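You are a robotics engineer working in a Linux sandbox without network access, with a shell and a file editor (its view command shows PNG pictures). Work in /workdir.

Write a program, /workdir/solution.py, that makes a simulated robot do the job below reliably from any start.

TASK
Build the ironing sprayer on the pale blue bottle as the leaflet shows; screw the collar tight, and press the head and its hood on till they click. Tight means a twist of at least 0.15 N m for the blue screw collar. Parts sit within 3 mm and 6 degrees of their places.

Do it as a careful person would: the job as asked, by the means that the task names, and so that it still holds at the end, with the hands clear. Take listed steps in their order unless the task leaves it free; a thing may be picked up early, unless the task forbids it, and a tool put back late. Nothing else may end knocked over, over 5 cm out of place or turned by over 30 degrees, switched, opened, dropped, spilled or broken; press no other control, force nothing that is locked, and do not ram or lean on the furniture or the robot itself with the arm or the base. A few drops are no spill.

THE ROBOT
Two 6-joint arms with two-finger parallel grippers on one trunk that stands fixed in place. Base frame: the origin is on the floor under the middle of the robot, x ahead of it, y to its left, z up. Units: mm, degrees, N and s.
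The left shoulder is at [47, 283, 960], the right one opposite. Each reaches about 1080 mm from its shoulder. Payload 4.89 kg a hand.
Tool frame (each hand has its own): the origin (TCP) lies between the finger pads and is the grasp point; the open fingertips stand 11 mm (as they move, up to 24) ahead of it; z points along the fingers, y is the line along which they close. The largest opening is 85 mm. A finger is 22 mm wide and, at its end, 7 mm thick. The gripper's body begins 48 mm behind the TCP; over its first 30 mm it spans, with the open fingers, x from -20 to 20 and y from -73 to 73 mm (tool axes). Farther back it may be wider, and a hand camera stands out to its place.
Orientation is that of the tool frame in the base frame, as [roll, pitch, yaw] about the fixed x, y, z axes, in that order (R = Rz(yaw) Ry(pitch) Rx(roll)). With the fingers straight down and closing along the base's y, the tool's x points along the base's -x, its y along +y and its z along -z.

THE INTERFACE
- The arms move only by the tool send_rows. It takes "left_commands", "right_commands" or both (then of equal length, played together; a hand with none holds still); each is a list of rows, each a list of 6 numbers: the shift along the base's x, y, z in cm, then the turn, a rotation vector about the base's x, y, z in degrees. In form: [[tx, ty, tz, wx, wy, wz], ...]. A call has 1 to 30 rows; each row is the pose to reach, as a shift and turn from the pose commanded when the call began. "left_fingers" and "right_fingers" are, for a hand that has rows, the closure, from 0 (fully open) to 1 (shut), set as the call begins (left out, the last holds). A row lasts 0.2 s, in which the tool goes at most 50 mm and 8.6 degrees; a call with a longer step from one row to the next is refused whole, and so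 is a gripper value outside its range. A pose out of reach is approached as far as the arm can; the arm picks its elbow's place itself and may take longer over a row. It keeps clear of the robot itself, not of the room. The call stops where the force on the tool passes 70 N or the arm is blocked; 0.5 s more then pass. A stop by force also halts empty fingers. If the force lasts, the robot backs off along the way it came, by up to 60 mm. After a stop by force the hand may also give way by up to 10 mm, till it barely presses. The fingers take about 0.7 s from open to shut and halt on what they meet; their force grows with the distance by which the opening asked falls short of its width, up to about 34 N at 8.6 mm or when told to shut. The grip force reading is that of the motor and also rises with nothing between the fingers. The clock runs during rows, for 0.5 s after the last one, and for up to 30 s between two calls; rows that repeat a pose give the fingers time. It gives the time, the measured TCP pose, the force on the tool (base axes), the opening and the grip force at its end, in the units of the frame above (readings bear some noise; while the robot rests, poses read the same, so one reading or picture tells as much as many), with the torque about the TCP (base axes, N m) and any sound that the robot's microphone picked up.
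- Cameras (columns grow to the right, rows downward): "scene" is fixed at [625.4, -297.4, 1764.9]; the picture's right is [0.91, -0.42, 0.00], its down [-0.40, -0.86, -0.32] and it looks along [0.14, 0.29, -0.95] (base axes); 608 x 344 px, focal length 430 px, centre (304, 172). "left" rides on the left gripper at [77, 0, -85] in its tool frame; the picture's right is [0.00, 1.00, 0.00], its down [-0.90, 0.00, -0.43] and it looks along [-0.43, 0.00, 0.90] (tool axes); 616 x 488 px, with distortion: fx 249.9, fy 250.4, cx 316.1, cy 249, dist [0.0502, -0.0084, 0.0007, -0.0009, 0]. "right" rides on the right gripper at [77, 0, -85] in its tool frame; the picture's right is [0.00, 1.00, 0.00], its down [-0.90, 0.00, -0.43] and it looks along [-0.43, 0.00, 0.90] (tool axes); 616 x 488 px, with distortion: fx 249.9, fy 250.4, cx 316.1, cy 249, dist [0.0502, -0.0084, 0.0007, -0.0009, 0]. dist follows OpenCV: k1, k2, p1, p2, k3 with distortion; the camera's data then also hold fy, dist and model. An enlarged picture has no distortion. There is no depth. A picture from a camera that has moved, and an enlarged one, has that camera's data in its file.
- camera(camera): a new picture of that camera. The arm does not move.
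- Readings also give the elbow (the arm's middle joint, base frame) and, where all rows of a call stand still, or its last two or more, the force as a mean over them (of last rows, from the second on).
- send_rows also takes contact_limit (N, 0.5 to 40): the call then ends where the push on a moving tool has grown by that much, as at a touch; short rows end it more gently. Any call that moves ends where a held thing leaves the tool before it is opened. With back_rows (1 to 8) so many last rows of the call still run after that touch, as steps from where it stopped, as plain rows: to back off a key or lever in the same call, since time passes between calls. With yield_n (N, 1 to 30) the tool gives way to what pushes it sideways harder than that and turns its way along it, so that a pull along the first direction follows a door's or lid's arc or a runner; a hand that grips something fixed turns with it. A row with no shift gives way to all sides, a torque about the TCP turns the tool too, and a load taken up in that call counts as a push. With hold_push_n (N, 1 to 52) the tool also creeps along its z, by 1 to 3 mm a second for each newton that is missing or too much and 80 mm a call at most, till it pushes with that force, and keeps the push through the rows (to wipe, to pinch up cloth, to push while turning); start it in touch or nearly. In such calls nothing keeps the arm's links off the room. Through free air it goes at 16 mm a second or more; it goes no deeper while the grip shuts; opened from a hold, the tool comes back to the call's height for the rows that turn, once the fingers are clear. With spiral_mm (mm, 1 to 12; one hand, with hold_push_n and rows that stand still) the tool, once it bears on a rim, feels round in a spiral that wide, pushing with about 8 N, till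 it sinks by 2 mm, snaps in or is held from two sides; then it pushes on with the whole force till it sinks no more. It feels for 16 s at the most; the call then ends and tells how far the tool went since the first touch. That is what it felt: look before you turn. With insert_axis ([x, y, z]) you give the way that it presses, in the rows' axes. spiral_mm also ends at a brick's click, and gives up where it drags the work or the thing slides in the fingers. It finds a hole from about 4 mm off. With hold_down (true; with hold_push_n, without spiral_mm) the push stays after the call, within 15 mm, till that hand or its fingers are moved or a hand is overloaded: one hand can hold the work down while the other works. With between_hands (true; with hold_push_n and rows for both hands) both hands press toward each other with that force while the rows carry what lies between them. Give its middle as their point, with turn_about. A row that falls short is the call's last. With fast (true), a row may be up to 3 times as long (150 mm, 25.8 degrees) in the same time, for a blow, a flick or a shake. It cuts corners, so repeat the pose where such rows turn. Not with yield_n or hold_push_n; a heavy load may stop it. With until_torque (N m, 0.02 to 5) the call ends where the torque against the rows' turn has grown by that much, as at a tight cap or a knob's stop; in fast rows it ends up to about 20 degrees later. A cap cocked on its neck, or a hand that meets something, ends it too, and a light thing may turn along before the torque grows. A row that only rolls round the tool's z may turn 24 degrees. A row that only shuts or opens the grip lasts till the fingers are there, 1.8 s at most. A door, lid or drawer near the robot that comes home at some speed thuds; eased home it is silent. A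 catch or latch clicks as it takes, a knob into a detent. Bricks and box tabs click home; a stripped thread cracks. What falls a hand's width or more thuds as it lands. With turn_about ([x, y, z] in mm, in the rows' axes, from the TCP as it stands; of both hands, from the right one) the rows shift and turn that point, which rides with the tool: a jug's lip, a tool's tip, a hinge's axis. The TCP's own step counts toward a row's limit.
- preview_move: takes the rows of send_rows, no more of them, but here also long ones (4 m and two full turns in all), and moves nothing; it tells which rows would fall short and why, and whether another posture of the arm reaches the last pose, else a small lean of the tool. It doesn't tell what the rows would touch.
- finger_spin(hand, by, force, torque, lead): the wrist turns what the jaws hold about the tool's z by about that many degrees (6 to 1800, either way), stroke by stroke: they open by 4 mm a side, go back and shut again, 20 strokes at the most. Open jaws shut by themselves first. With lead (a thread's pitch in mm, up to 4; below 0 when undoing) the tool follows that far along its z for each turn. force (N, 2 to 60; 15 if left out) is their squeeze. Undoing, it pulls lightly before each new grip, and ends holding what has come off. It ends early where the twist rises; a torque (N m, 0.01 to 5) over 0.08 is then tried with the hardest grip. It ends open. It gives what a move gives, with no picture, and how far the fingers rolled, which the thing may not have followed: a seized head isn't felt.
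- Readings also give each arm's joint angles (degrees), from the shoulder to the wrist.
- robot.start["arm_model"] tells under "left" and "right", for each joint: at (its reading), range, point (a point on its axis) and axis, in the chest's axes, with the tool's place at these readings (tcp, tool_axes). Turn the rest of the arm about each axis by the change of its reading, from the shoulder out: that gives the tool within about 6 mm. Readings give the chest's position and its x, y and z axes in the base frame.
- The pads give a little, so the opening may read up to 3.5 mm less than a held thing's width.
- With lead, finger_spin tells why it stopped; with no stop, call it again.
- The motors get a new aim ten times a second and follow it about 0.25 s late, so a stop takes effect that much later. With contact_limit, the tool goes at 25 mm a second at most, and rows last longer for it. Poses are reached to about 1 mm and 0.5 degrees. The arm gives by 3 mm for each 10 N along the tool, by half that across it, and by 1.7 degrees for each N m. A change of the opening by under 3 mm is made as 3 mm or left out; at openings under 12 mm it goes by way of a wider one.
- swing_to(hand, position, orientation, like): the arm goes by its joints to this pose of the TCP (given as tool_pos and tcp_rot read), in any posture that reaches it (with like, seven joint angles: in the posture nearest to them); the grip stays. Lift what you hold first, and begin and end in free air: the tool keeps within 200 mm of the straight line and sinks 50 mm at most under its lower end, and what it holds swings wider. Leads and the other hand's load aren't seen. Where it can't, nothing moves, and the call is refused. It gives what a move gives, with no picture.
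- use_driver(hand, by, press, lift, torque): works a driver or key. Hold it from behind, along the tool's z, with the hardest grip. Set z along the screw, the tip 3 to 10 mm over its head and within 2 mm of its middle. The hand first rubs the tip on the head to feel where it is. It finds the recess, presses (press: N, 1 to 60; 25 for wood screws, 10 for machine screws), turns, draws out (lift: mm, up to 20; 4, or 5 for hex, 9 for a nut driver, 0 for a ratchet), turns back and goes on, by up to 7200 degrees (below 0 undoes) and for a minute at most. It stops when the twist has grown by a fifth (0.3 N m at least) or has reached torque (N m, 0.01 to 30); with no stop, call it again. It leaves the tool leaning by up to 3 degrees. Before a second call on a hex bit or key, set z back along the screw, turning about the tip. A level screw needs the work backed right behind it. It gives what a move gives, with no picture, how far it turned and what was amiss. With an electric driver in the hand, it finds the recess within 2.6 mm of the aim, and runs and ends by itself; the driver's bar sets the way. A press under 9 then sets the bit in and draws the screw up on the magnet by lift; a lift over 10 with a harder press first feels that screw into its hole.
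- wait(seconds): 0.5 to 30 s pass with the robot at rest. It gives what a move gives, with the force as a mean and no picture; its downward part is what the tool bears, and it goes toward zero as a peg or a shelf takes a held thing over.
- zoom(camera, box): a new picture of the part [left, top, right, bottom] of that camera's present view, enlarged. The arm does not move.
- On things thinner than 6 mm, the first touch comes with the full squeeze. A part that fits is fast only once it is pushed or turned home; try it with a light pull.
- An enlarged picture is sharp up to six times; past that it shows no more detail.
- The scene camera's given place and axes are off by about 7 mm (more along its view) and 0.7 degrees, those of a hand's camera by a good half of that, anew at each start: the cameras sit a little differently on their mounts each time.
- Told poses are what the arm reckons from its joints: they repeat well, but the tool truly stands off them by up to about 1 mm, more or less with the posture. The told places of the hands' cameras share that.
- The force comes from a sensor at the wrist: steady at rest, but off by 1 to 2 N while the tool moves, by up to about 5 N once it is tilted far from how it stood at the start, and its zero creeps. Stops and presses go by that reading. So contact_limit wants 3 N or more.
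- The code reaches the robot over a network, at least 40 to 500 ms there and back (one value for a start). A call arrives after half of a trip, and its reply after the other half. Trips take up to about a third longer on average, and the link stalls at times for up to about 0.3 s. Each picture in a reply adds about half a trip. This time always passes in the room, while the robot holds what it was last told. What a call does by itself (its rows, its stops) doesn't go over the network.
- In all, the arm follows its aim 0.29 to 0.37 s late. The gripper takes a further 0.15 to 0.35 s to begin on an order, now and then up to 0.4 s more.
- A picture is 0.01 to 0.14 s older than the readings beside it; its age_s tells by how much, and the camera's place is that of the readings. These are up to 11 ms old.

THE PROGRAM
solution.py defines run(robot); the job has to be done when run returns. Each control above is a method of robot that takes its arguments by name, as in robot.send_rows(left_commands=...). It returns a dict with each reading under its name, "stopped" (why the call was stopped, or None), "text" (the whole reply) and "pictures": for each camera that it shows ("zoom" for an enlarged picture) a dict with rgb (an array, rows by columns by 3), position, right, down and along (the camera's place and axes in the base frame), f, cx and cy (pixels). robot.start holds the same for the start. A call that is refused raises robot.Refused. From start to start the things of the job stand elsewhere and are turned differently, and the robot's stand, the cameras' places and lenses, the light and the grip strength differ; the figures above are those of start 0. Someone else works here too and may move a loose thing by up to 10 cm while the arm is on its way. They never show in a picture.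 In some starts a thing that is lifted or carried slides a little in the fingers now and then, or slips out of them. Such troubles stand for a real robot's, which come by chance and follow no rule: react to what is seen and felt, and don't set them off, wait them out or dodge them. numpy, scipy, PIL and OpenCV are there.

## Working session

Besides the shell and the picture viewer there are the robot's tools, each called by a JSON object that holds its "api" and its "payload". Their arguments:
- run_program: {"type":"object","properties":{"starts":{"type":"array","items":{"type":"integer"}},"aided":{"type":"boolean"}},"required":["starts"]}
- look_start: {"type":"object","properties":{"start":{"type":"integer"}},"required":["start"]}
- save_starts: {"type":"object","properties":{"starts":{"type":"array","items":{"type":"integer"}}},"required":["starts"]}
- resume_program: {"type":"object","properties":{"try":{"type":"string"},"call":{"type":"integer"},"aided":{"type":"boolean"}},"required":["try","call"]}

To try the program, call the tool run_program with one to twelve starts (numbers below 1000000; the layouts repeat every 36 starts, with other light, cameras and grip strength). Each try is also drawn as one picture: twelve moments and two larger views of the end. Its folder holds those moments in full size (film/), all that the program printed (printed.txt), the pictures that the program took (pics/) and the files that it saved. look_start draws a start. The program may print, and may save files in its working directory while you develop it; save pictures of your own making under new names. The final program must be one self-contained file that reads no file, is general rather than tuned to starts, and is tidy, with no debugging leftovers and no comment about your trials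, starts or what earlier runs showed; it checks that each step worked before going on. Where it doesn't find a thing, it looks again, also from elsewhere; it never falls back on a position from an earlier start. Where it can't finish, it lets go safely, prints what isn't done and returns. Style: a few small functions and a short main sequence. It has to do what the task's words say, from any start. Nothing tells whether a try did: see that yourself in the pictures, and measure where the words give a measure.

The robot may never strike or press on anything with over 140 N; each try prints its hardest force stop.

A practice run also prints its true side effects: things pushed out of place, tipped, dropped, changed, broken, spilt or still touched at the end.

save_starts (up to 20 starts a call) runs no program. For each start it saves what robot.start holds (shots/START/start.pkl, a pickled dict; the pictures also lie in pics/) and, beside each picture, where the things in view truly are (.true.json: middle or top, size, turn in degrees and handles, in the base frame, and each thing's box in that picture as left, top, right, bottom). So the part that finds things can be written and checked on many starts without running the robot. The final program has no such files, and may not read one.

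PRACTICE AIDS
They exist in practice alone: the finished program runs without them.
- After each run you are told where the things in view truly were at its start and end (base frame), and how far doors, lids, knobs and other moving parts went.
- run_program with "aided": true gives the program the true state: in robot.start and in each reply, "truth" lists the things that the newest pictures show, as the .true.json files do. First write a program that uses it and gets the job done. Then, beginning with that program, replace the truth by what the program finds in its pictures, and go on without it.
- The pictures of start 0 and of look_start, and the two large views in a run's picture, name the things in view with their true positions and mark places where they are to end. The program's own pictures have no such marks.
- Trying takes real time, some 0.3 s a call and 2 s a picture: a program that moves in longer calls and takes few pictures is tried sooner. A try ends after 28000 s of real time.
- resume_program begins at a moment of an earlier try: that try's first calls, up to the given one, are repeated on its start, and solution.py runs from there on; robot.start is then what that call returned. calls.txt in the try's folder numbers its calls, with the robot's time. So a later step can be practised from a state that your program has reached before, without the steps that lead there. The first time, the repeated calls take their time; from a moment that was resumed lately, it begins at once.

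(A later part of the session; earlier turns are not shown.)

```bash
cd /workdir && sed -n 1,420p dev/b.py
```

```text
# ---------------------------------------------------------------- the arms

STRETCH = 803


class Hand:
    """One arm with its gripper and camera. It may hold a part: load is its grip on it, and ready tells
    whether the part can be mounted with that grip."""

    def __init__(self, robot, side):
        self.robot, self.side = robot, side
        self.sign = 1 if side == "left" else -1
        self.base = np.array(robot.start["chest position"]) + [60, 420 * self.sign, 0]
        self.parking = pose([460, 350 * self.sign, 1110], attitude(-40 * self.sign, -15))
        self.mount, self.bias = CAMERA, np.zeros(3)
        self.other, self.elbow_room = None, np.inf
        self.part, self.load, self.ready, self.clicked = None, None, False, False
        self.read(robot.start)
        self.aim = self.tool

    def read(self, reply):
        rotation = Rotation.from_euler("xyz", reply[self.side + "_tcp_rot"], degrees=True).as_matrix()
        self.tool = pose(reply[self.side + "_tool_pos"] + self.bias, rotation)
        self.twist = reply[self.side + "_torque"][2]
        self.width = reply[self.side + "_grip_width"]
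        self.text = reply["text"]

    def posture(self, tool):
        """The arm's heading, the way from its shoulder to its wrist, and the last joint's angle for a tool pose."""
        wrist = apply(tool, [0, 0, -242]) - self.base
        bearing = heading(wrist) + self.sign * np.degrees(np.arcsin(min(1, 134 / norm(wrist[:2]))))
        across = spin(bearing)[:, 1]
        link = np.cross(tool[:3, 2], across)
        link /= norm(link)
        wrist = wrist - 100 * link
        last = np.degrees(np.arctan2(np.cross(tool[:3, 0], -link) @ tool[:3, 2], -link @ tool[:3, 0]))
        return bearing, wrist - across * (wrist @ across), last

    def reaches(self, tool):
        _, wrist, last = self.posture(tool)
        return norm(wrist) < STRETCH and abs(last) < 169 and self.sign * (self.base + wrist)[1] < self.elbow_room

    def within_reach(self, tool):
        """The pose, drawn toward the shoulder if it lies too far out."""
        wrist = self.posture(tool)[1]
        return shifted(tool, -wrist * [1, 1, 0] * max(0, norm(wrist) - STRETCH - 9) * norm(wrist) / norm(wrist[:2]) ** 2)

    def yaw(self, tool):
        """The tool's yaw, counted on from the arm's heading so that it follows the last joint."""
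        bearing = self.posture(tool)[0]
        return bearing + wrap(heading(tool[:3, 1]) - 90 - bearing)

    def between(self, start, end, step):
        """Poses from start to end; the turn about the vertical goes the way the last joint allows."""
        yaws = self.yaw(start), self.yaw(end)
        leans = [spin(-yaw) @ tool[:3, :3] for yaw, tool in zip(yaws, (start, end))]
        swing, shift = turn_vector(leans[1] @ leans[0].T), end[:3, 3] - start[:3, 3]
        count = int(max(norm(shift) / step, np.hypot(yaws[1] - yaws[0], norm(swing)) / 7.5)) + 1
        poses = [self.within_reach(pose(start[:3, 3] + shift * k, spin(yaws[0] + (yaws[1] - yaws[0]) * k) @ turn(swing * k) @ leans[0]))
                 for k in np.arange(1, count + 1) / count]
        longest = max(norm(a[:3, 3] - b[:3, 3]) for a, b in zip([start] + poses, poses))
        return poses if longest < 48 or step < 3 else self.between(start, end, step * 0.7)

    def play(self, poses, **options):
        """Run through the poses. Returns whether a limit among the options ended the move."""
        for first in range(0, len(poses), 22):
            batch = poses[first:first + 22]
            rows = [[*(p[:3, 3] - self.aim[:3, 3]) / 10, *turn_vector(p[:3, :3] @ self.aim[:3, :3].T)] for p in batch]
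            reply = self.robot.send_rows(**{self.side + "_commands": np.round(rows, 4).tolist()}, **options)
            self.read(reply)
            self.other.read(reply)
            stop = reply["stopped"]
            self.aim = self.tool if stop or "out of reach" in self.text else batch[-1]
            self.clicked |= "snap" in self.text
            if "thud" in self.text or stop and "asked" not in stop:
                raise Trouble(stop or "something fell")
            if stop:
                return True
        return False

    def move(self, *goals, step=36.0, **options):
        poses = [self.aim]
        for goal in goals:
            poses += self.between(poses[-1], self.within_reach(goal), step)
        return self.play(poses[1:] + poses[-1:], **options)

    def travel(self, goal, height=1000):
        """Go to a pose by way of the free air above the board."""
        self.aim = self.tool
        self.move(*[raised(each, max(0, height - each[2, 3])) for each in (self.aim, goal)], goal)

    def park(self):
        if norm(self.tool - self.parking) > 10:
            self.travel(self.parking, 1030)

    def settle(self, goal):
        """Go to a pose close by and correct what the joints leave over."""
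        self.move(goal, step=15)
        for _ in range(2):
            error = np.r_[goal[:3, 3] - self.tool[:3, 3], turn_vector(goal[:3, :3] @ self.tool[:3, :3].T)]
            if norm(error[:3]) < 0.4 and norm(error[3:]) < 0.5:
                break
            self.play([nudged(self.aim, 0.8 * error)] * 2)

    def glide(self, goal, **options):
        """Move slowly from a settled pose, keeping its correction."""
        return self.move(shifted(self.aim, goal[:3, 3] - self.tool[:3, 3]), step=3, **options)

    def open_to(self, width):
        self.play([self.aim] * 2, **{self.side + "_fingers": float(np.clip(1 - width / 85.5, 0, 1))})

    def release(self, lift):
        """Open the fingers a little and go up."""
        self.part, self.load, self.ready = None, None, False
        self.open_to(self.width + 11)
        self.move(raised(self.aim, lift), step=15)

    def look(self, point, size):
        """A picture that shows at least `size` mm around the point."""
        seen = apply(inv(self.tool @ self.mount), point)
        u, v = np.array([316, 249]) + 250 * seen[:2] / seen[2]
        half = np.clip(250 * size / seen[2], 41, 244) * np.array([616 / 488, 1])
        u, v = np.clip([u, v], half, [616, 488] - half)
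        box = np.round([u - half[0], v - half[1], u + half[0], v + half[1]]).tolist()
        picture = self.robot.zoom(camera=self.side, box=box)["pictures"]["zoom"]
        axes = np.array([picture["right"], picture["down"], picture["along"]]).T
        tool = pose(self.tool[:3, 3], Rotation.from_matrix(axes @ CAMERA[:3, :3].T).as_matrix())
        screens = [(finger_shape(hand.width), hand.tool) for hand in (self, self.other)]
        return View(picture, tool, tool @ self.mount, screens)

    def look_with_both(self, point, size):
        return [self.look(point, size), self.other.look(point, size)]

    def vantage(self, point, yaw, lean, distance, above=0.0):
        """The tool pose from which the camera sees the point `above` degrees off its axis, away from the fingers."""
        rotation = attitude(yaw, lean)
        ray = apply(self.mount, distance * turn([above, 0, 0])[:, 2])
        return pose(np.asarray(point) - rotation @ ray, rotation)

    def toward(self, frame):
        return heading(frame[:3, 3] - self.base)

    def watch(self, rim, work_heading):
        """Stand off to the side of the other hand, which points along work_heading, and face the bottle's top."""
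        self.open_to(85.5)
        self.travel(self.vantage(apply(rim, [0, 0, 25]), work_heading - 95 * self.sign, -42, 285), 1030)


def calibrate(hand, rim):
    """Find how the hand's camera sits on its mount from several views of the bottle's rim. Returns the rim's pose."""
    views, values = [], np.zeros(9)
    for yaw, lean, distance, above in ((-45, -38, 190, 5), (0, -45, 170, 10), (45, -35, 280, 5), (130, 38, 260, 10),
                                       (155, 35, 170, -10), (155, 42, 280, -10)):
        hand.move(hand.vantage(rim[:3, 3], hand.toward(rim) + hand.sign * yaw, lean, distance, above))
        views.append(hand.look(rim[:3, 3], 32))

    def residuals(values):
        for view in views:
            view.camera = view.tool @ CAMERA @ nudged(pose(), values[:6])
        errors = [misfit(shifted(rim, values[6:]), view, match) for view, match in found]
        return np.r_[np.concatenate(errors), values[:3] / 4, values[3:6] / 0.4]

    for doubt, reach, fewest in ((5, 15, 3), (2, 4, 4), (1, 0, 5)):
        fits = [fit(NECK, [view], shifted(rim, values[6:]), [doubt] * 3 + [0] * 3, reach) for view in views]
        found = [(view, matches(NECK, seen, view, 0.2)) for view, (seen, score) in zip(views, fits) if score > 0.65]
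        if len(found) < fewest:
            raise Trouble("the bottle's neck is not seen clearly")
        values = least_squares(residuals, values, loss="soft_l1", f_scale=0.7).x
        residuals(values)
    hand.mount = CAMERA @ nudged(pose(), values[:6])
    return shifted(rim, values[6:])


@lru_cache(maxsize=None)
def gripper_points(width):
    """Points all over the gripper, its camera and its wrist (tool frame), as it opens by 9 mm from this width."""
    tip, half = fingertip(width), width / 2
    boxes = [(-11, 11, half, half + 12, tip - 38, tip), (-8, 8, half + 12, half + 18.5, tip - 38, tip - 5),
             (-19, 19, half, half + 34.5, tip - 50, tip - 34), (-20, 20, 0, half / 2 + 50, -50, tip - 50),
             (-20, 20, 0, half / 4 + 63, -95, -50), (-38, 38, 0, 38, -200, -95), (-50, 50, 0, 50, -290, -200),
             (38, 98, 0, 15, -125, -81), (-60, -28, 0, 24, -125, -78)]
    points = []
    for box in boxes:
        spacing = 4 if box[4] > -40 else 9
        axes = [np.linspace(low, high, int((high - low) / spacing) + 2) for low, high in zip(box[::2], box[1::2])]
        points.append(np.stack(np.meshgrid(*axes), axis=-1).reshape(-1, 3))
    points = np.vstack(points)
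    return np.vstack([points, points * [1, -1, 1]])


# ---------------------------------------------------------------- the parts and their board

MAT_HEIGHT = 762.0
RIM_HEIGHT = 124.5
ROD_TOP = 36.5
NOSE_HEADING = 89.0

# Hues as log(red / green) and log(blue / green), taken against the mat's own.
HUES = {"mat": (0, 0), "grey": (0.19, 0.04), "wood": (0.42, -0.22), "wood's edge": (0.2, -0.12), "pale": (-0.07, 0.17),
        "blue": (-0.2, 0.42), "green": (-0.42, -0.3), "red": (0.95, -0.06), "yellow": (0.34, -0.8)}

# The board's woodwork and the bottle, about the bottle's axis: x, y, half side, corner radius, top.
FIXTURES = [(0, 0, 42, 0, 28), (0, 0, 17, 12, 85), (0, 0, 0, 29, 102), (0, 0, 0, 16, 125), (-120, 110, 0, 11, 14),
            (-120, 175, 0, 15, 23), (-120, 240, 0, 8.5, 40), (-15, 120, 0, 4, 15), (-15, 185, 0, 4, 11),
            (-15, 250, 0, 12.5, 7), (-120, -110, 0, 6, 13), (-120, -269, 0, 8, 24), (-10, -137.5, 9, 0, 76), (-10, -205, 9, 0, 14)]
POST = block(-23.5, -5.5, 9, -63, 12.5)


Grip = namedtuple("Grip", "tool width")


def pad_grip(point, width, yaw, lean, pad=(-11, 0)):
    """The grip that lays a spot of the pads (across the finger, back from its tip) on a point."""
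    rotation = attitude(yaw, lean)
    return Grip(pose(np.asarray(point) - rotation @ [pad[0], 0, fingertip(width) - pad[1]], rotation), width)


def corner_grips(width, contact, *setbacks):
    """Grips on a round part with the pads' corners, which touch it from a given height up."""
    return [pad_grip([-back, 0, contact - back * np.tan(np.radians(lean))], width, 180, lean) for back in setbacks for lean in (35, 45)]


class Part:
    """look: its hue and range of shades. stand: its holder on the board, if it has one.
    seat: its place on the rim, or on the head for the head's own parts.
    rests: the ways in which it can lie on the mat, and grips: those that it is mounted with; the best come first."""

    def __init__(self, name, shape, look, stand, seat, squeeze, rests, grips):
        self.name, self.shape, (self.hue, self.shade) = name, shape, look
        self.stand, self.seat = stand and pose(stand, spin(90)), pose(seat)
        self.squeeze, self.grips = squeeze, grips
        grid = np.mgrid[-25:45:0.6, -18.3:18.4:0.6, -48.3:82:0.9].reshape(3, -1).T
        inside = grid[shape.holds(grid)]
        self.cloud = inside[np.random.default_rng(0).permutation(len(inside))[:3000]]
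        self.low, self.high = inside.min(axis=0), inside.max(axis=0)
        self.middle, self.size = (self.low + self.high) / 2, norm(self.high - self.low) / 2
        self.rests = [raised(rest, 0.3 - apply(rest, inside)[:, 2].min()) for rest in rests]
        self.round = isinstance(shape, (Lathe, Ball))

    def spins_freely(self, place):
        return self.round and abs(place[2, 2]) > 0.9

    def alike(self, place):
        """The poses that cannot be told from this one."""
        if self.spins_freely(place):
            return [place @ pose(rotation=spin(yaw)) for yaw in range(0, 360, 6)]
        return [place @ tipped(0, roll) for roll in range(0, 360, 90)] if self.shape is NOZZLE else [place]


DARK, ANY, LIGHT = (-3, -0.25), (-3, 3), (0.1, 3)
UP, OVER, SIDES = tipped(0), tipped(180), [tipped(0, 90), tipped(0, -90)]
seal = Part("seal", SEAL, ("grey", DARK), (-120, 110, 8), (0, 0, -6), 3, [UP, tipped(66), OVER], corner_grips(27.8, 3.8, 1.8))
barrel = Part("barrel", BARREL, ("grey", LIGHT), (-120, 175, 0), (0, 0, -46), 3, [UP, tipped(84), OVER], corner_grips(27.8, 46.8, 1.8, 8))
tube = Part("dip tube", TUBE, ("grey", LIGHT), (-120, 240, 0), (0, 0, -113.5), 3, [tipped(87)], corner_grips(13.1, 70.8, 2.6, 11))
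ball = Part("ball", BALL, ("grey", ANY), (-15, 120, 15.7), (0, 0, -36.8), 3, [UP], corner_grips(8.6, 1.1, 1.5) + corner_grips(8.6, 2.5, 1.5))
spring = Part("spring", SPRING, ("grey", ANY), (-15, 185, 0), (0, 0, -33.5), 3, [UP, tipped(90)], corner_grips(12.6, 15.1, 3, 8, 12))
piston = Part("piston", PISTON, ("green", ANY), (-15, 250, 0), (0, 0, -9.5), 3, [UP, tipped(95)], corner_grips(7.2, 33.8, 4, 11))
bush = Part("bush", BUSH, ("yellow", ANY), (-120, -110, 8), (0, 0, 1), 3, [UP, OVER], corner_grips(27.8, 2.8, 1.8))
collar = Part("collar", COLLAR, ("blue", ANY), None, (0, 0, -9.5), 3, [UP, tipped(90), OVER], corner_grips(35.8, 7, 2, 7))
head = Part("head", HEAD, ("grey", LIGHT), (-120, -269, 14), (0, 0, 25.5), 8, [UP, *SIDES, tipped(-90), OVER],
            [pad_grip([0, 0, 18.3], 18, 180, 45, (0, 9))])
trigger = Part("trigger", TRIGGER, ("blue", ANY), (-10, -123.5, 63.5), (21.2, 0, 17.8), 6, [tipped(-82), *SIDES, tipped(99)],
               [pad_grip([7.5, 0, 0.9], 16, 180, 45), pad_grip([11.6, 0, -11], 16, 0, 45)])
nozzle = Part("nozzle", NOZZLE, ("red", ANY), (-10, -214.4, 22), (26.3, 0, 17.8), 6, [UP, tipped(90), tipped(-90)],
              [pad_grip([13.5, 0, -4], 16, 180, 45)])
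hood = Part("hood", HOOD, ("blue", ANY), None, (-4, 0, 8), 8, [UP, *SIDES, tipped(90), tipped(-90), OVER],
            [pad_grip([-1, 0, 15], 25, 180, 45, (0, 9))])
PARTS = [seal, barrel, tube, ball, spring, piston, bush, collar, head, trigger, nozzle, hood]


class Ground:
    """A height map of what stands on the board, to tell how much room a gripper or a part has."""

    def __init__(self, board, points):
        self.board = board
        heights = np.full((800, 1400), -50, "f4")
        np.maximum.at(heights, self.cells(points), points[:, 2])
        discs = {gap: cv2.getStructuringElement(cv2.MORPH_ELLIPSE, (2 * gap + 3,) * 2) for gap in (1, 2, 3, 5, 8)}
        self.levels = {gap: np.maximum(cv2.dilate(heights, disc) + gap, 0.8) for gap, disc in discs.items()}

    @staticmethod
    def cells(points):
        return tuple(np.clip(np.rint(points[:, :2]).astype(int) + [500, 700], 0, [799, 1399]).T)

    def room(self, frame, points):
        points = apply(inv(self.board) @ frame, points)
        cells = self.cells(points)
        return max([gap for gap, heights in self.levels.items() if (points[:, 2] > heights[cells]).all()], default=0)


class Bench:
    """The two arms, the board (origin under the bottle's axis) and what is known of the parts: where each was last seen,
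    which may have fallen over, how far those on the nose stand forward, and the steps done."""

    def __init__(self, robot):
        self.left, self.right = self.hands = Hand(robot, "left"), Hand(robot, "right")
        self.left.other, self.right.other = self.right, self.left
        self.board, self.places, self.upset, self.slack, self.done = None, {}, set(), {}, []

    @property
    def rim(self):
        return raised(self.board, RIM_HEIGHT)

    @property
    def mounted(self):
        return [part for part in PARTS if any(step.part is part for step in self.done)]

    def hands_near(self, part):
        """Both hands, the one on the part's side first."""
        return self.hands[::1 if (inv(self.board) @ self.places.get(part, self.board))[1, 3] > -20 else -1]

    def on_stand(self, part):
        return part.stand is not None and norm((self.places[part] - self.board @ part.stand)[:3, 3]) < 5

    def ground(self, but):
        """Everything but one part and the holder that it sits on."""
        grid = np.mgrid[-40:41, -40:41].reshape(2, -1).T
        points = [apply(inv(self.board) @ place, part.cloud) for part, place in self.places.items() if part is not but]
        for x, y, half, radius, top in FIXTURES:
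            if not (self.on_stand(but) and norm(but.stand[:2, 3] - [x, y]) < 20):
                inside = grid[norm(np.maximum(abs(grid) - half, 0), axis=1) <= radius]
                points.append(np.c_[inside + [x, y], np.full(len(inside), top)])
        return Ground(self.board, np.vstack(points))

    def stack(self):
        """The neck with what shows of the round parts on it."""
        shown = [part for part in self.mounted if part in (seal, barrel, piston, bush, collar)]
        return Group(NECK, *[(part.shape, part.seat) for part in shown])


# ---------------------------------------------------------------- finding things

def mat_pixels(view):
    red, green, blue = cv2.GaussianBlur(view.image, (0, 0), 1.5).transpose(2, 0, 1)
    mask = (2 * green - red - blue > 0.16) & (green - red > 0.03) & (green - blue > 0.03)
    _, labels, stats, _ = cv2.connectedComponentsWithStats(cv2.morphologyEx(mask.astype("u1"), cv2.MORPH_OPEN, np.ones((5, 5))))
    return np.isin(labels, 1 + np.flatnonzero(stats[1:, 4] > 0.1 * stats[1:, 4].max(initial=0)))


def find_board(bench):
    """Find the green mat, then the bottle on it, and set both cameras and arms by the bottle's rim."""
    for x, y in ((800, 60), (720, 0), (880, 120)):
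        points = []
        for hand in bench.hands:
            spot = [x, y + 220 * hand.sign, MAT_HEIGHT]
            hand.move(hand.vantage(spot, 0, -5, 520, 15))
            view = hand.look(spot, 1000)
            points += view.point(np.argwhere(mat_pixels(view))[::7, ::-1], MAT_HEIGHT)[:, :2].tolist()
        middle, sides, angle = cv2.minAreaRect(np.float32(points or [[0, 0]]))
        if abs(np.sort(sides) - [335, 895]).max() > 35:
            continue
        rim = pose([*middle, MAT_HEIGHT], spin((angle + 45) % 90 - 45)) @ pose([45, 0, RIM_HEIGHT])
        bench.left.elbow_room = rim[1, 3] + 490
        try:
            bench.right.park()
            rim = calibrate(bench.left, rim)
            bench.left.park()
            bench.right.bias += (rim - calibrate(bench.right, rim))[:3, 3]
            bench.right.park()
        except Trouble:
            continue
        bench.board = raised(rim, -RIM_HEIGHT)
        return [survey(bench, hand) for hand in bench.hands]
    raise Trouble("the board with the bottle is not seen")


def patches(view, board):
    """Patches on the mat that are not of its colour: (hue, shade, pixels)."""
    colour = view.image - np.median(view.image[mat_pixels(view)], axis=0)
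    nearest = norm((colour[..., ::2] - colour[..., 1:2])[:, :, None] - np.array([*HUES.values()]), axis=-1).argmin(axis=-1)

    def level(height):
        return apply(inv(board), view.point(np.mgrid[:616, :488].T, board[2, 3] + height))[..., :2]

    on_mat = (abs(level(0) + [45, 0]) < [160, 444]).all(axis=-1)
    for height, radius in ((40, 28), (65, 28), (90, 28), (125, 22), (165, 30)):
        on_mat &= norm(level(height), axis=-1) > radius
    for index, hue in enumerate(HUES):
        mask = cv2.morphologyEx(((nearest == index) & on_mat).astype("u1"), cv2.MORPH_OPEN, np.ones((3, 3)))
        count, labels, stats, _ = cv2.connectedComponentsWithStats(mask)
        for label in range(1, count):
            if 20 < stats[label, 4] < 9000 and any(part.hue == hue for part in PARTS):
                yield hue, colour[labels == label].mean(), np.argwhere(labels == label)[:, ::-1]


def silhouette(view, part, place):
    """The pixels that a part covers."""
    pixels = np.rint(view.project(apply(place, part.cloud))).astype(int)
    corner = pixels.min(axis=0) - 4
    mask = np.zeros(pixels.max(axis=0) - corner + 5, "u1")
    mask[tuple((pixels - corner).T)] = 1
    return np.argwhere(cv2.morphologyEx(mask, cv2.MORPH_CLOSE, np.ones((4, 4)))) + corner


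def overlap(pixels, others):
    shared = len(np.intersect1d(pixels @ [1, 4096], others @ [1, 4096], assume_unique=True))
    return shared / (len(pixels) + len(others) - shared)


def explanations(bench, view, pixels, part):
    """How well the part, on its holder or loose on the mat, would account for a patch: (merit, pose)."""
    if part.stand is not None:
        yield 1.6 * overlap(silhouette(view, part, bench.board @ part.stand), pixels), bench.board @ part.stand
    for rest in part.rests if part in bench.upset else [rest for rest in part.rests if tilt(rest) < 1]:
        for yaw in [0] if part.spins_freely(rest) else range(0, 360, 15):
            place = bench.board @ pose(rotation=spin(yaw)) @ rest
            height = apply(place, part.middle)[2]
            middle = view.point(pixels.mean(axis=0), height)
            place = shifted(place, middle - apply(place, part.middle))
            covered = silhouette(view, part, place)
            slip = np.rint(pixels.mean(axis=0) - covered.mean(axis=0)).astype(int)
            yield overlap(covered + slip, pixels), shifted(place, middle - view.point(covered.mean(axis=0), height))


def sightings(bench, view):
    """For each loose part, the poses in which it accounts for a patch about as well as any part does; the best first."""
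    seen = {part: [] for part in PARTS if part not in bench.mounted}
    for hue, shade, pixels in patches(view, bench.board):
        options = [(merit, place, part) for part in seen if part.hue == hue and part.shade[0] < shade < part.shade[1]
                   for merit, place in explanations(bench, view, pixels, part)]
```

```bash
cd /workdir && sed -n 420,760p dev/b.py
```

```text
                   for merit, place in explanations(bench, view, pixels, part)]
        least = max([0.55] + [merit - 0.15 for merit, _, _ in options])
        for merit, place, part in options:
            if merit > least:
                seen[part].append((merit, place))
    return {part: sorted(ranked, key=lambda each: -each[0]) for part, ranked in seen.items() if ranked}


def survey(bench, hand, shift=(0, 0)):
    """Look over the hand's half of the board and note where the loose parts are. Returns their sightings."""
    spot = apply(bench.board, [-70, 185 * hand.sign, 0])
    hand.other.park()
    hand.travel(shifted(hand.vantage(spot, 0, -10, 400, 15), [shift[0], shift[1] * hand.sign, 0]), 1030)
    seen = sightings(bench, hand.look(spot, 215))
    bench.places.update({part: ranked[0][1] for part, ranked in seen.items() if ranked[0][0] > 0.75})
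    return seen


def fit_loose(part, shape, views, place, reach):
    """Fit a part that rests on the mat or on its holder."""
    lying = tilt(place) > 1
    return fit(shape, views, place, [3, 3, 0.5 * lying, 1.5 * lying, 1.5 * lying, 0 if part.spins_freely(place) else 5], reach)


def inspect(hand, part, places):
    """Decide between poses of a part by close looks from two sides. Returns the best with its score."""
    middle, views = apply(places[0], part.middle), []
    for swing, lean in ((-50, -12), (50, -12)):
        hand.travel(hand.vantage(middle, hand.toward(places[0]) + swing, lean, 260))
        views.append(hand.look(middle, part.size + 10))
    return max([fit_loose(part, part.shape, views, place, 5) for place in places], key=lambda each: each[1])


def find(bench, part):
    """Look for a part, from other places too if need be, and note its pose."""
    hands = bench.hands_near(part)
    for shift in ((0, 0), (0, 0), (110, -120), (-40, 70)):
        for hand in hands:
            ranked = survey(bench, hand, shift).get(part, [])
            places = [place for merit, place in ranked[:24] if merit > ranked[0][0] - 0.12]
            if places:
                place, score = inspect(hand, part, places) if len(places) > 1 or ranked[0][0] < 0.8 else (places[0], 1)
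                if score > 0.45:
                    bench.places[part] = place
                    return
        bench.upset.add(part)
    raise Trouble(f"the {part.name} was not found")


# ---------------------------------------------------------------- picking up

def best_grip(ground, places, choices):
    """Of the choices (hand, grip), the earlier preferred, and of a part's poses: those with the most room, or None."""
    options = []
    for rank, (hand, grip) in enumerate(choices):
        for place in places:
            tool = place @ grip.tool
            if abs(tool[2, 1]) < 0.12 and hand.reaches(tool) and hand.reaches(raised(tool, 45)):
                room = ground.room(tool, gripper_points(grip.width))
                awkward = abs(wrap(heading(tool[:2, 2] + 0.01 * tool[:2, 0]) - hand.toward(place))) / 200
                if room and norm(apply(tool, [0, 0, -200]) - hand.other.parking[:3, 3]) > 300:
                    options.append((room - 4 * rank / len(choices) - awkward, hand, grip, place))
    return max(options, key=lambda option: option[0])[1:] if options else None


def is_held(hand, width):
    return abs(hand.width + 0.2 - width) < 2.2


def check_hold(hand, width):
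    if not is_held(hand, width):
        raise Trouble("the part is not in the fingers as it should be")


def take(bench, part, hand, grip, place):
    """Close in on a part, grip it and lift it."""
    pegged = part is trigger and bench.on_stand(part)
    hand.other.park()
    hand.open_to(grip.width + 22)
    hand.travel(raised(place @ grip.tool, 42))
    view = hand.look(apply(place, part.middle), min(part.size + 6, 36))
    place, score = fit_loose(part, Group(TRIGGER, POST) if pegged else part.shape, [view], place, 6)
    if score < 0.45:
        raise Trouble(f"the {part.name} is not where it was seen")
    goal = place @ grip.tool
    hand.open_to(grip.width + 9)
    hand.settle(raised(goal, 30))
    if hand.glide(goal, contact_limit=5):
        raise Trouble(f"the fingers met something beside the {part.name}")
    hand.settle(goal)
    hand.open_to(grip.width - part.squeeze)
    check_hold(hand, grip.width)
    hand.part, hand.load = part, grip
    if pegged:
        hand.move(shifted(hand.aim, 16 * place[:3, 0]), step=3)
    hand.move(raised(hand.aim, 45), step=12)
    check_hold(hand, grip.width)


def free_spot(bench, ground, side):
    """An empty spot on the mat, as near as may be to a handy one on the given side."""
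    grid = np.mgrid[-1:1.01:0.04, -1:1.01:0.04].reshape(2, -1).T
    disc = np.c_[grid, np.ones(len(grid))][norm(grid, axis=1) <= 1]
    spots = sorted(np.mgrid[-165:-40:15, -390:391:15].reshape(2, -1).T, key=lambda spot: norm(spot - [-150, side]))
    for radius in (60, 45, 30):
        for spot in spots[:200]:
            if ground.room(bench.board @ pose([*spot, 0]), disc * [radius, radius, 2]):
                return bench.board @ pose([*spot, 0])
    raise Trouble("there is no free spot on the mat")


def let_go(bench, hand, lift):
    bench.places[hand.part] = held_pose(hand)
    hand.release(lift)


def set_down(bench, hand, place):
    hand.travel(raised(place @ hand.load.tool, 15))
    hand.glide(raised(place @ hand.load.tool, -0.5), contact_limit=3)
    let_go(bench, hand, 50)


def put_aside(bench, hand):
    """Set what the hand holds, if anything, on a free spot."""
    if hand.load:
        place = pose(free_spot(bench, bench.ground(hand.part), 200 * hand.sign)[:3, 3], held_pose(hand)[:3, :3])
        points = np.vstack([hand.part.cloud, apply(hand.load.tool, gripper_points(hand.load.width))])
        set_down(bench, hand, raised(place, -(points @ place[2, :3]).min()))


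def pinches(part, rests):
    """Grips across a part whose fingertips clear the mat in each of these resting poses."""
    down, grips = -sum(rest[2, :3] for rest in rests), []
    anchors = [part.cloud.mean(axis=0)]
    if all(part.spins_freely(rest) for rest in rests):
        anchors += [np.array([x, 0, max(part.high[2] - 4, 0)]) for x in (0, 7, -7)]
    for axis in np.eye(3)[[1] if part.round else [1, 0, 2]]:
        if norm(down) > 0.9 and all(abs(rest[2, :3] @ axis) < 0.18 for rest in rests):
            for anchor, lean, across in product(anchors, (0, 10, -10, 22, -22, 35, -35), (axis, -axis)):
                along = turn(axis * lean) @ (down - axis * (down @ axis))
                along /= norm(along)
                frame = pose(anchor + 6 * along, np.c_[np.cross(across, along), across, along])
                for rest in rests * 2:
                    frame = shifted(frame, rest[2, :3] * max(0, 2 - apply(rest @ frame, [[11, 0, 0], [-11, 0, 0]])[:, 2].min()))
                x, y, z = apply(inv(frame), part.cloud).T
                between = y[(abs(x) < 11) & (z < 0)]
                if len(between) > 0.12 * len(y):
                    width = np.ptp(between) + 0.6
                    grips.append(Grip(frame @ pose([0, (between.min() + between.max()) / 2, -fingertip(width)]), width))
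    return grips


def reposition(bench, part, working):
    """Set a part down in the open, tipped and turned toward a pose in which one of the working grips can take it."""
    ground, start = bench.ground(part), bench.places[part]
    spot = free_spot(bench, ground, 0 if part is trigger else 200 * working[0][0].sign)
    for rest in part.rests:
        goals = [spot @ pose(rotation=spin(yaw)) @ rest for yaw in range(0, 360, 12)]
        goals = [shifted(goal, (spot[:3, 3] - apply(goal, part.middle)) * [1, 1, 0]) for goal in goals]
        handy = [bool(best_grip(ground, [goal], working)) for goal in goals]
        margins = np.sum([np.roll(handy, k) for k in range(-3, 4)], axis=0)
        goals = [goal for goal, margin in zip(goals, margins) if margin == margins.max()]
        choices = list(product(bench.hands_near(part), pinches(part, [raised(start, -bench.board[2, 3]), rest])))
        choice = best_grip(ground, part.alike(start), [each for each in choices if best_grip(ground, goals, [each])])
        if choice:
            take(bench, part, *choice)
            return set_down(bench, choice[0], best_grip(ground, goals, [choice[:2]])[2])
    raise Trouble(f"there is no room to grip the {part.name}")


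def pick(bench, part, working):
    """Find a part and take it in one of the working grips, given as (hand, grip). Returns the hand."""
    for hand in bench.hands:
        if hand.part is part and hand.ready:
            return hand
        put_aside(bench, hand)
    for _ in range(4):
        find(bench, part)
        choice = best_grip(bench.ground(part), part.alike(bench.places[part]), working())
        if choice:
            take(bench, part, *choice)
            choice[0].ready = True
            return choice[0]
        reposition(bench, part, working())
    raise Trouble(f"the {part.name} cannot be gripped")


def held_pose(hand):
    return hand.tool @ inv(hand.load.tool)


def measure_held(hand, part, screens):
    """See with both cameras how the part sits in the fingers by now: it may have slid or swung between the pads."""
    check_hold(hand, hand.load.width)
    views = hand.look_with_both(apply(held_pose(hand), part.middle), part.size + 8)
    pads, fits = pose([0, 0, fingertip(hand.width) - 5]), []
    for swing in (0, 5, -5, 10, -10, 16, -16):
        held = tipped(swing) @ inv(hand.load.tool @ pads)
        give = [2, 0.3, 2, 0, 0, 0] if part is ball else [2, 0.3, 2, 0.7, 2.5, 0.7]
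        place, score = fit(Group((part.shape, held)), views, hand.tool @ pads, give, 7, screens, hand.tool[:3, :3])
        fits.append((score - abs(swing) / 150, inv(place @ held) @ hand.tool))
        if score > 0.6:
            break
    score, tool = max(fits, key=lambda each: each[0])
    if score < 0.3:
        hand.ready = False
        raise Trouble(f"the {part.name} is not seen in the fingers")
    hand.load = Grip(tool, hand.load.width)


# ---------------------------------------------------------------- the round parts

def find_axis(bench, hand, part):
    """How far the bottle's top has moved in its pocket, by the camera of the hand that holds the part."""
    view = hand.look(apply(bench.rim, [0, 0, 15 * (piston in bench.mounted)]), 27)
    rim, score = fit(bench.stack(), [view], bench.rim, [2, 2, 0, 0, 0, 0], 5, [(part.shape, held_pose(hand))])
    if score < 0.3:
        raise Trouble("the bottle's top is not seen")
    return rim[:3, 3] - bench.rim[:3, 3]


def line_up(bench, hand, part, above, standoff):
    """Look at the bottle's top and at the held part from beside `above`, then hold the part there, on the axis."""
    carry_to(bench, hand, above @ pose([-standoff, 0, 6]))
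    offset = find_axis(bench, hand, part)
    measure_held(hand, part, [(bench.stack(), bench.rim)])
    start = shifted(above, offset) @ hand.load.tool
    hand.move(raised(start, 6))
    hand.settle(start)


def carry_to(bench, hand, place):
    """Carry the held part to a pose near the bottle, and bring the other hand's camera to bear."""
    hand.travel(place @ hand.load.tool, 1010)
    hand.other.watch(bench.rim, heading(hand.tool[:3, 2]))


def lower_in(bench, part):
    """Bring a round part over the neck, lower it as far as the fingers can go, and let it sink home."""
    flat = 6 if barrel in bench.mounted else 3 * (seal in bench.mounted)
    clear = 4 + (ROD_TOP if piston in bench.mounted else flat)
    above = {hand: raised(bench.rim, clear) @ pose(rotation=spin(hand.toward(bench.rim) - 5 * hand.sign)) for hand in bench.hands}
    hand = pick(bench, part, lambda: [(hand, grip) for hand in bench.hands_near(part) for grip in part.grips
                                      if hand.reaches(raised(above[hand], 6) @ grip.tool)])
    line_up(bench, hand, part, above[hand], 38)
    fingers = apply(hand.load.tool, gripper_points(hand.load.width))[:, 2].min()
    depth = -3 if part is collar else max(flat + 1 - fingers, part.seat[2, 3] - 1)
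    hand.glide(raised(hand.tool, depth - clear), contact_limit=3.5)
    if held_pose(hand)[2, 3] - bench.rim[2, 3] > depth + 2.5 + 3 * (part is collar):
        raise Trouble(f"the {part.name} does not go in")
    check_hold(hand, hand.load.width)
    let_go(bench, hand, 45)
    confirm(bench, hand, part)


def round_part_seated(bench, hand, part):
    """Whether a round part lies in its place; one that sinks out of sight must have left the barrel's mouth clear."""
    seat = bench.rim if part is collar else bench.rim @ part.seat
    bench.places[part] = seat
    if part in (tube, ball, spring):
        return fit(BARREL, [hand.look(bench.rim[:3, 3], 18)], bench.rim @ barrel.seat, [1, 1, 0, 0, 0, 0], 3)[1] > 0.7
    views = hand.look_with_both(apply(seat, [0, 0, part.high[2] - 6]), 26)
    place, score = fit(part.shape, views, seat, [1, 1, 2, 2, 2, 0], 4, [(bench.stack(), bench.rim)])
    return score > 0.4 and abs(place[2, 3] - seat[2, 3]) < 2 + (part is collar) and tilt(place) < 5


def confirm(bench, hand, part):
    """Check that a part is in its place, with a second look from elsewhere if the first leaves doubt."""
    if not round_part_seated(bench, hand, part):
        hand.travel(hand.vantage(bench.rim[:3, 3], hand.toward(bench.rim) + 170 * hand.sign, 30, 230))
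        if not round_part_seated(bench, hand, part):
            raise Trouble(f"the {part.name} is not seen in its place")


def screw_collar(bench, part):
    """Turn the collar stroke by stroke until a slow stroke meets well over the twist asked for."""
    hand = min(bench.hands, key=lambda hand: norm((bench.rim[:3, 3] - hand.base)[:2]))
    toward, height, stiff = hand.toward(bench.rim), 0.0, False

    def at(yaw, height):
        return pose(apply(bench.rim, [0, 0, height + 28.5]), attitude(toward + yaw, -35))

    sweep = next((yaw for yaw in (45, 40, 35, 30) if hand.reaches(at(yaw, 20)) and hand.reaches(at(-yaw, 20))), 20)
    hand.other.watch(bench.rim, toward + 5 * hand.sign)
    hand.open_to(47)
    hand.travel(at(sweep, 30))
    for stroke in range(36):
        if stroke % 3 == 0 or stiff:
            height = collar_height(bench, [hand.other.look(apply(bench.rim, [0, 0, height + 10]), 30)], height)
        hand.open_to(47)
        hand.settle(at(sweep, height))
        hand.open_to(28)
        check_hold(hand, 35.8)
        if stiff and hand.play([at(sweep - yaw, height) for yaw in np.arange(1.5, 33, 1.5)], until_torque=0.27):
            break
        height = max(height - sweep / 60, part.seat[2, 3])
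        stiff = not stiff and hand.move(at(-sweep, height), until_torque=0.27)
    else:
        raise Trouble("the collar does not get tight")
    hand.move(raised(pose(at(0, height)[:3, 3], spin(3) @ hand.tool[:3, :3]), -6), step=1.5, contact_limit=5)
    hand.release(45)
    if abs(collar_height(bench, hand.look_with_both(bench.rim[:3, 3], 30), height) - part.seat[2, 3]) > 2:
        raise Trouble("the collar is stuck before it is down")


def collar_height(bench, views, guess):
    seen, score = fit(COLLAR, views, raised(bench.rim, guess), [1, 1, 2, 1, 1, 0], 4)
    if score < 0.35:
        raise Trouble("the collar is not seen")
    return seen[2, 3] - bench.rim[2, 3]


# ---------------------------------------------------------------- the head and its parts

def head_pose(bench, yaw):
    return pose(apply(bench.rim, head.seat[:3, 3]), spin(yaw))


def working_heading(bench):
    """The heading for the nose while its parts go on: as near the leaflet's as the right arm's reach allows."""
    def strain(yaw):
        _, wrist, last = bench.right.posture(head_pose(bench, yaw) @ pose([46, 0, 18]) @ nozzle.grips[0].tool)
        return max(norm(wrist), STRETCH - 3) + 100 * (abs(last) > 162)

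    return min(np.arange(NOSE_HEADING, 20, -3), key=strain)


def nose_heading(bench):
    return heading(bench.places[head][:3, 0])


def press_till_click(bench, hand, stroke):
    """Press the held part along a stroke until it is hard to move, ease off, and let go if it has clicked."""
    start, hand.clicked = hand.tool, False
    hand.move(shifted(hand.aim, stroke), step=2, contact_limit=26)
    hand.move(pose(hand.tool[:3, 3] + [0, 0, 1], start[:3, :3]), step=4)
    if not hand.clicked:
        raise Trouble(f"the {hand.part.name} does not click on")
    let_go(bench, hand, 40)
```

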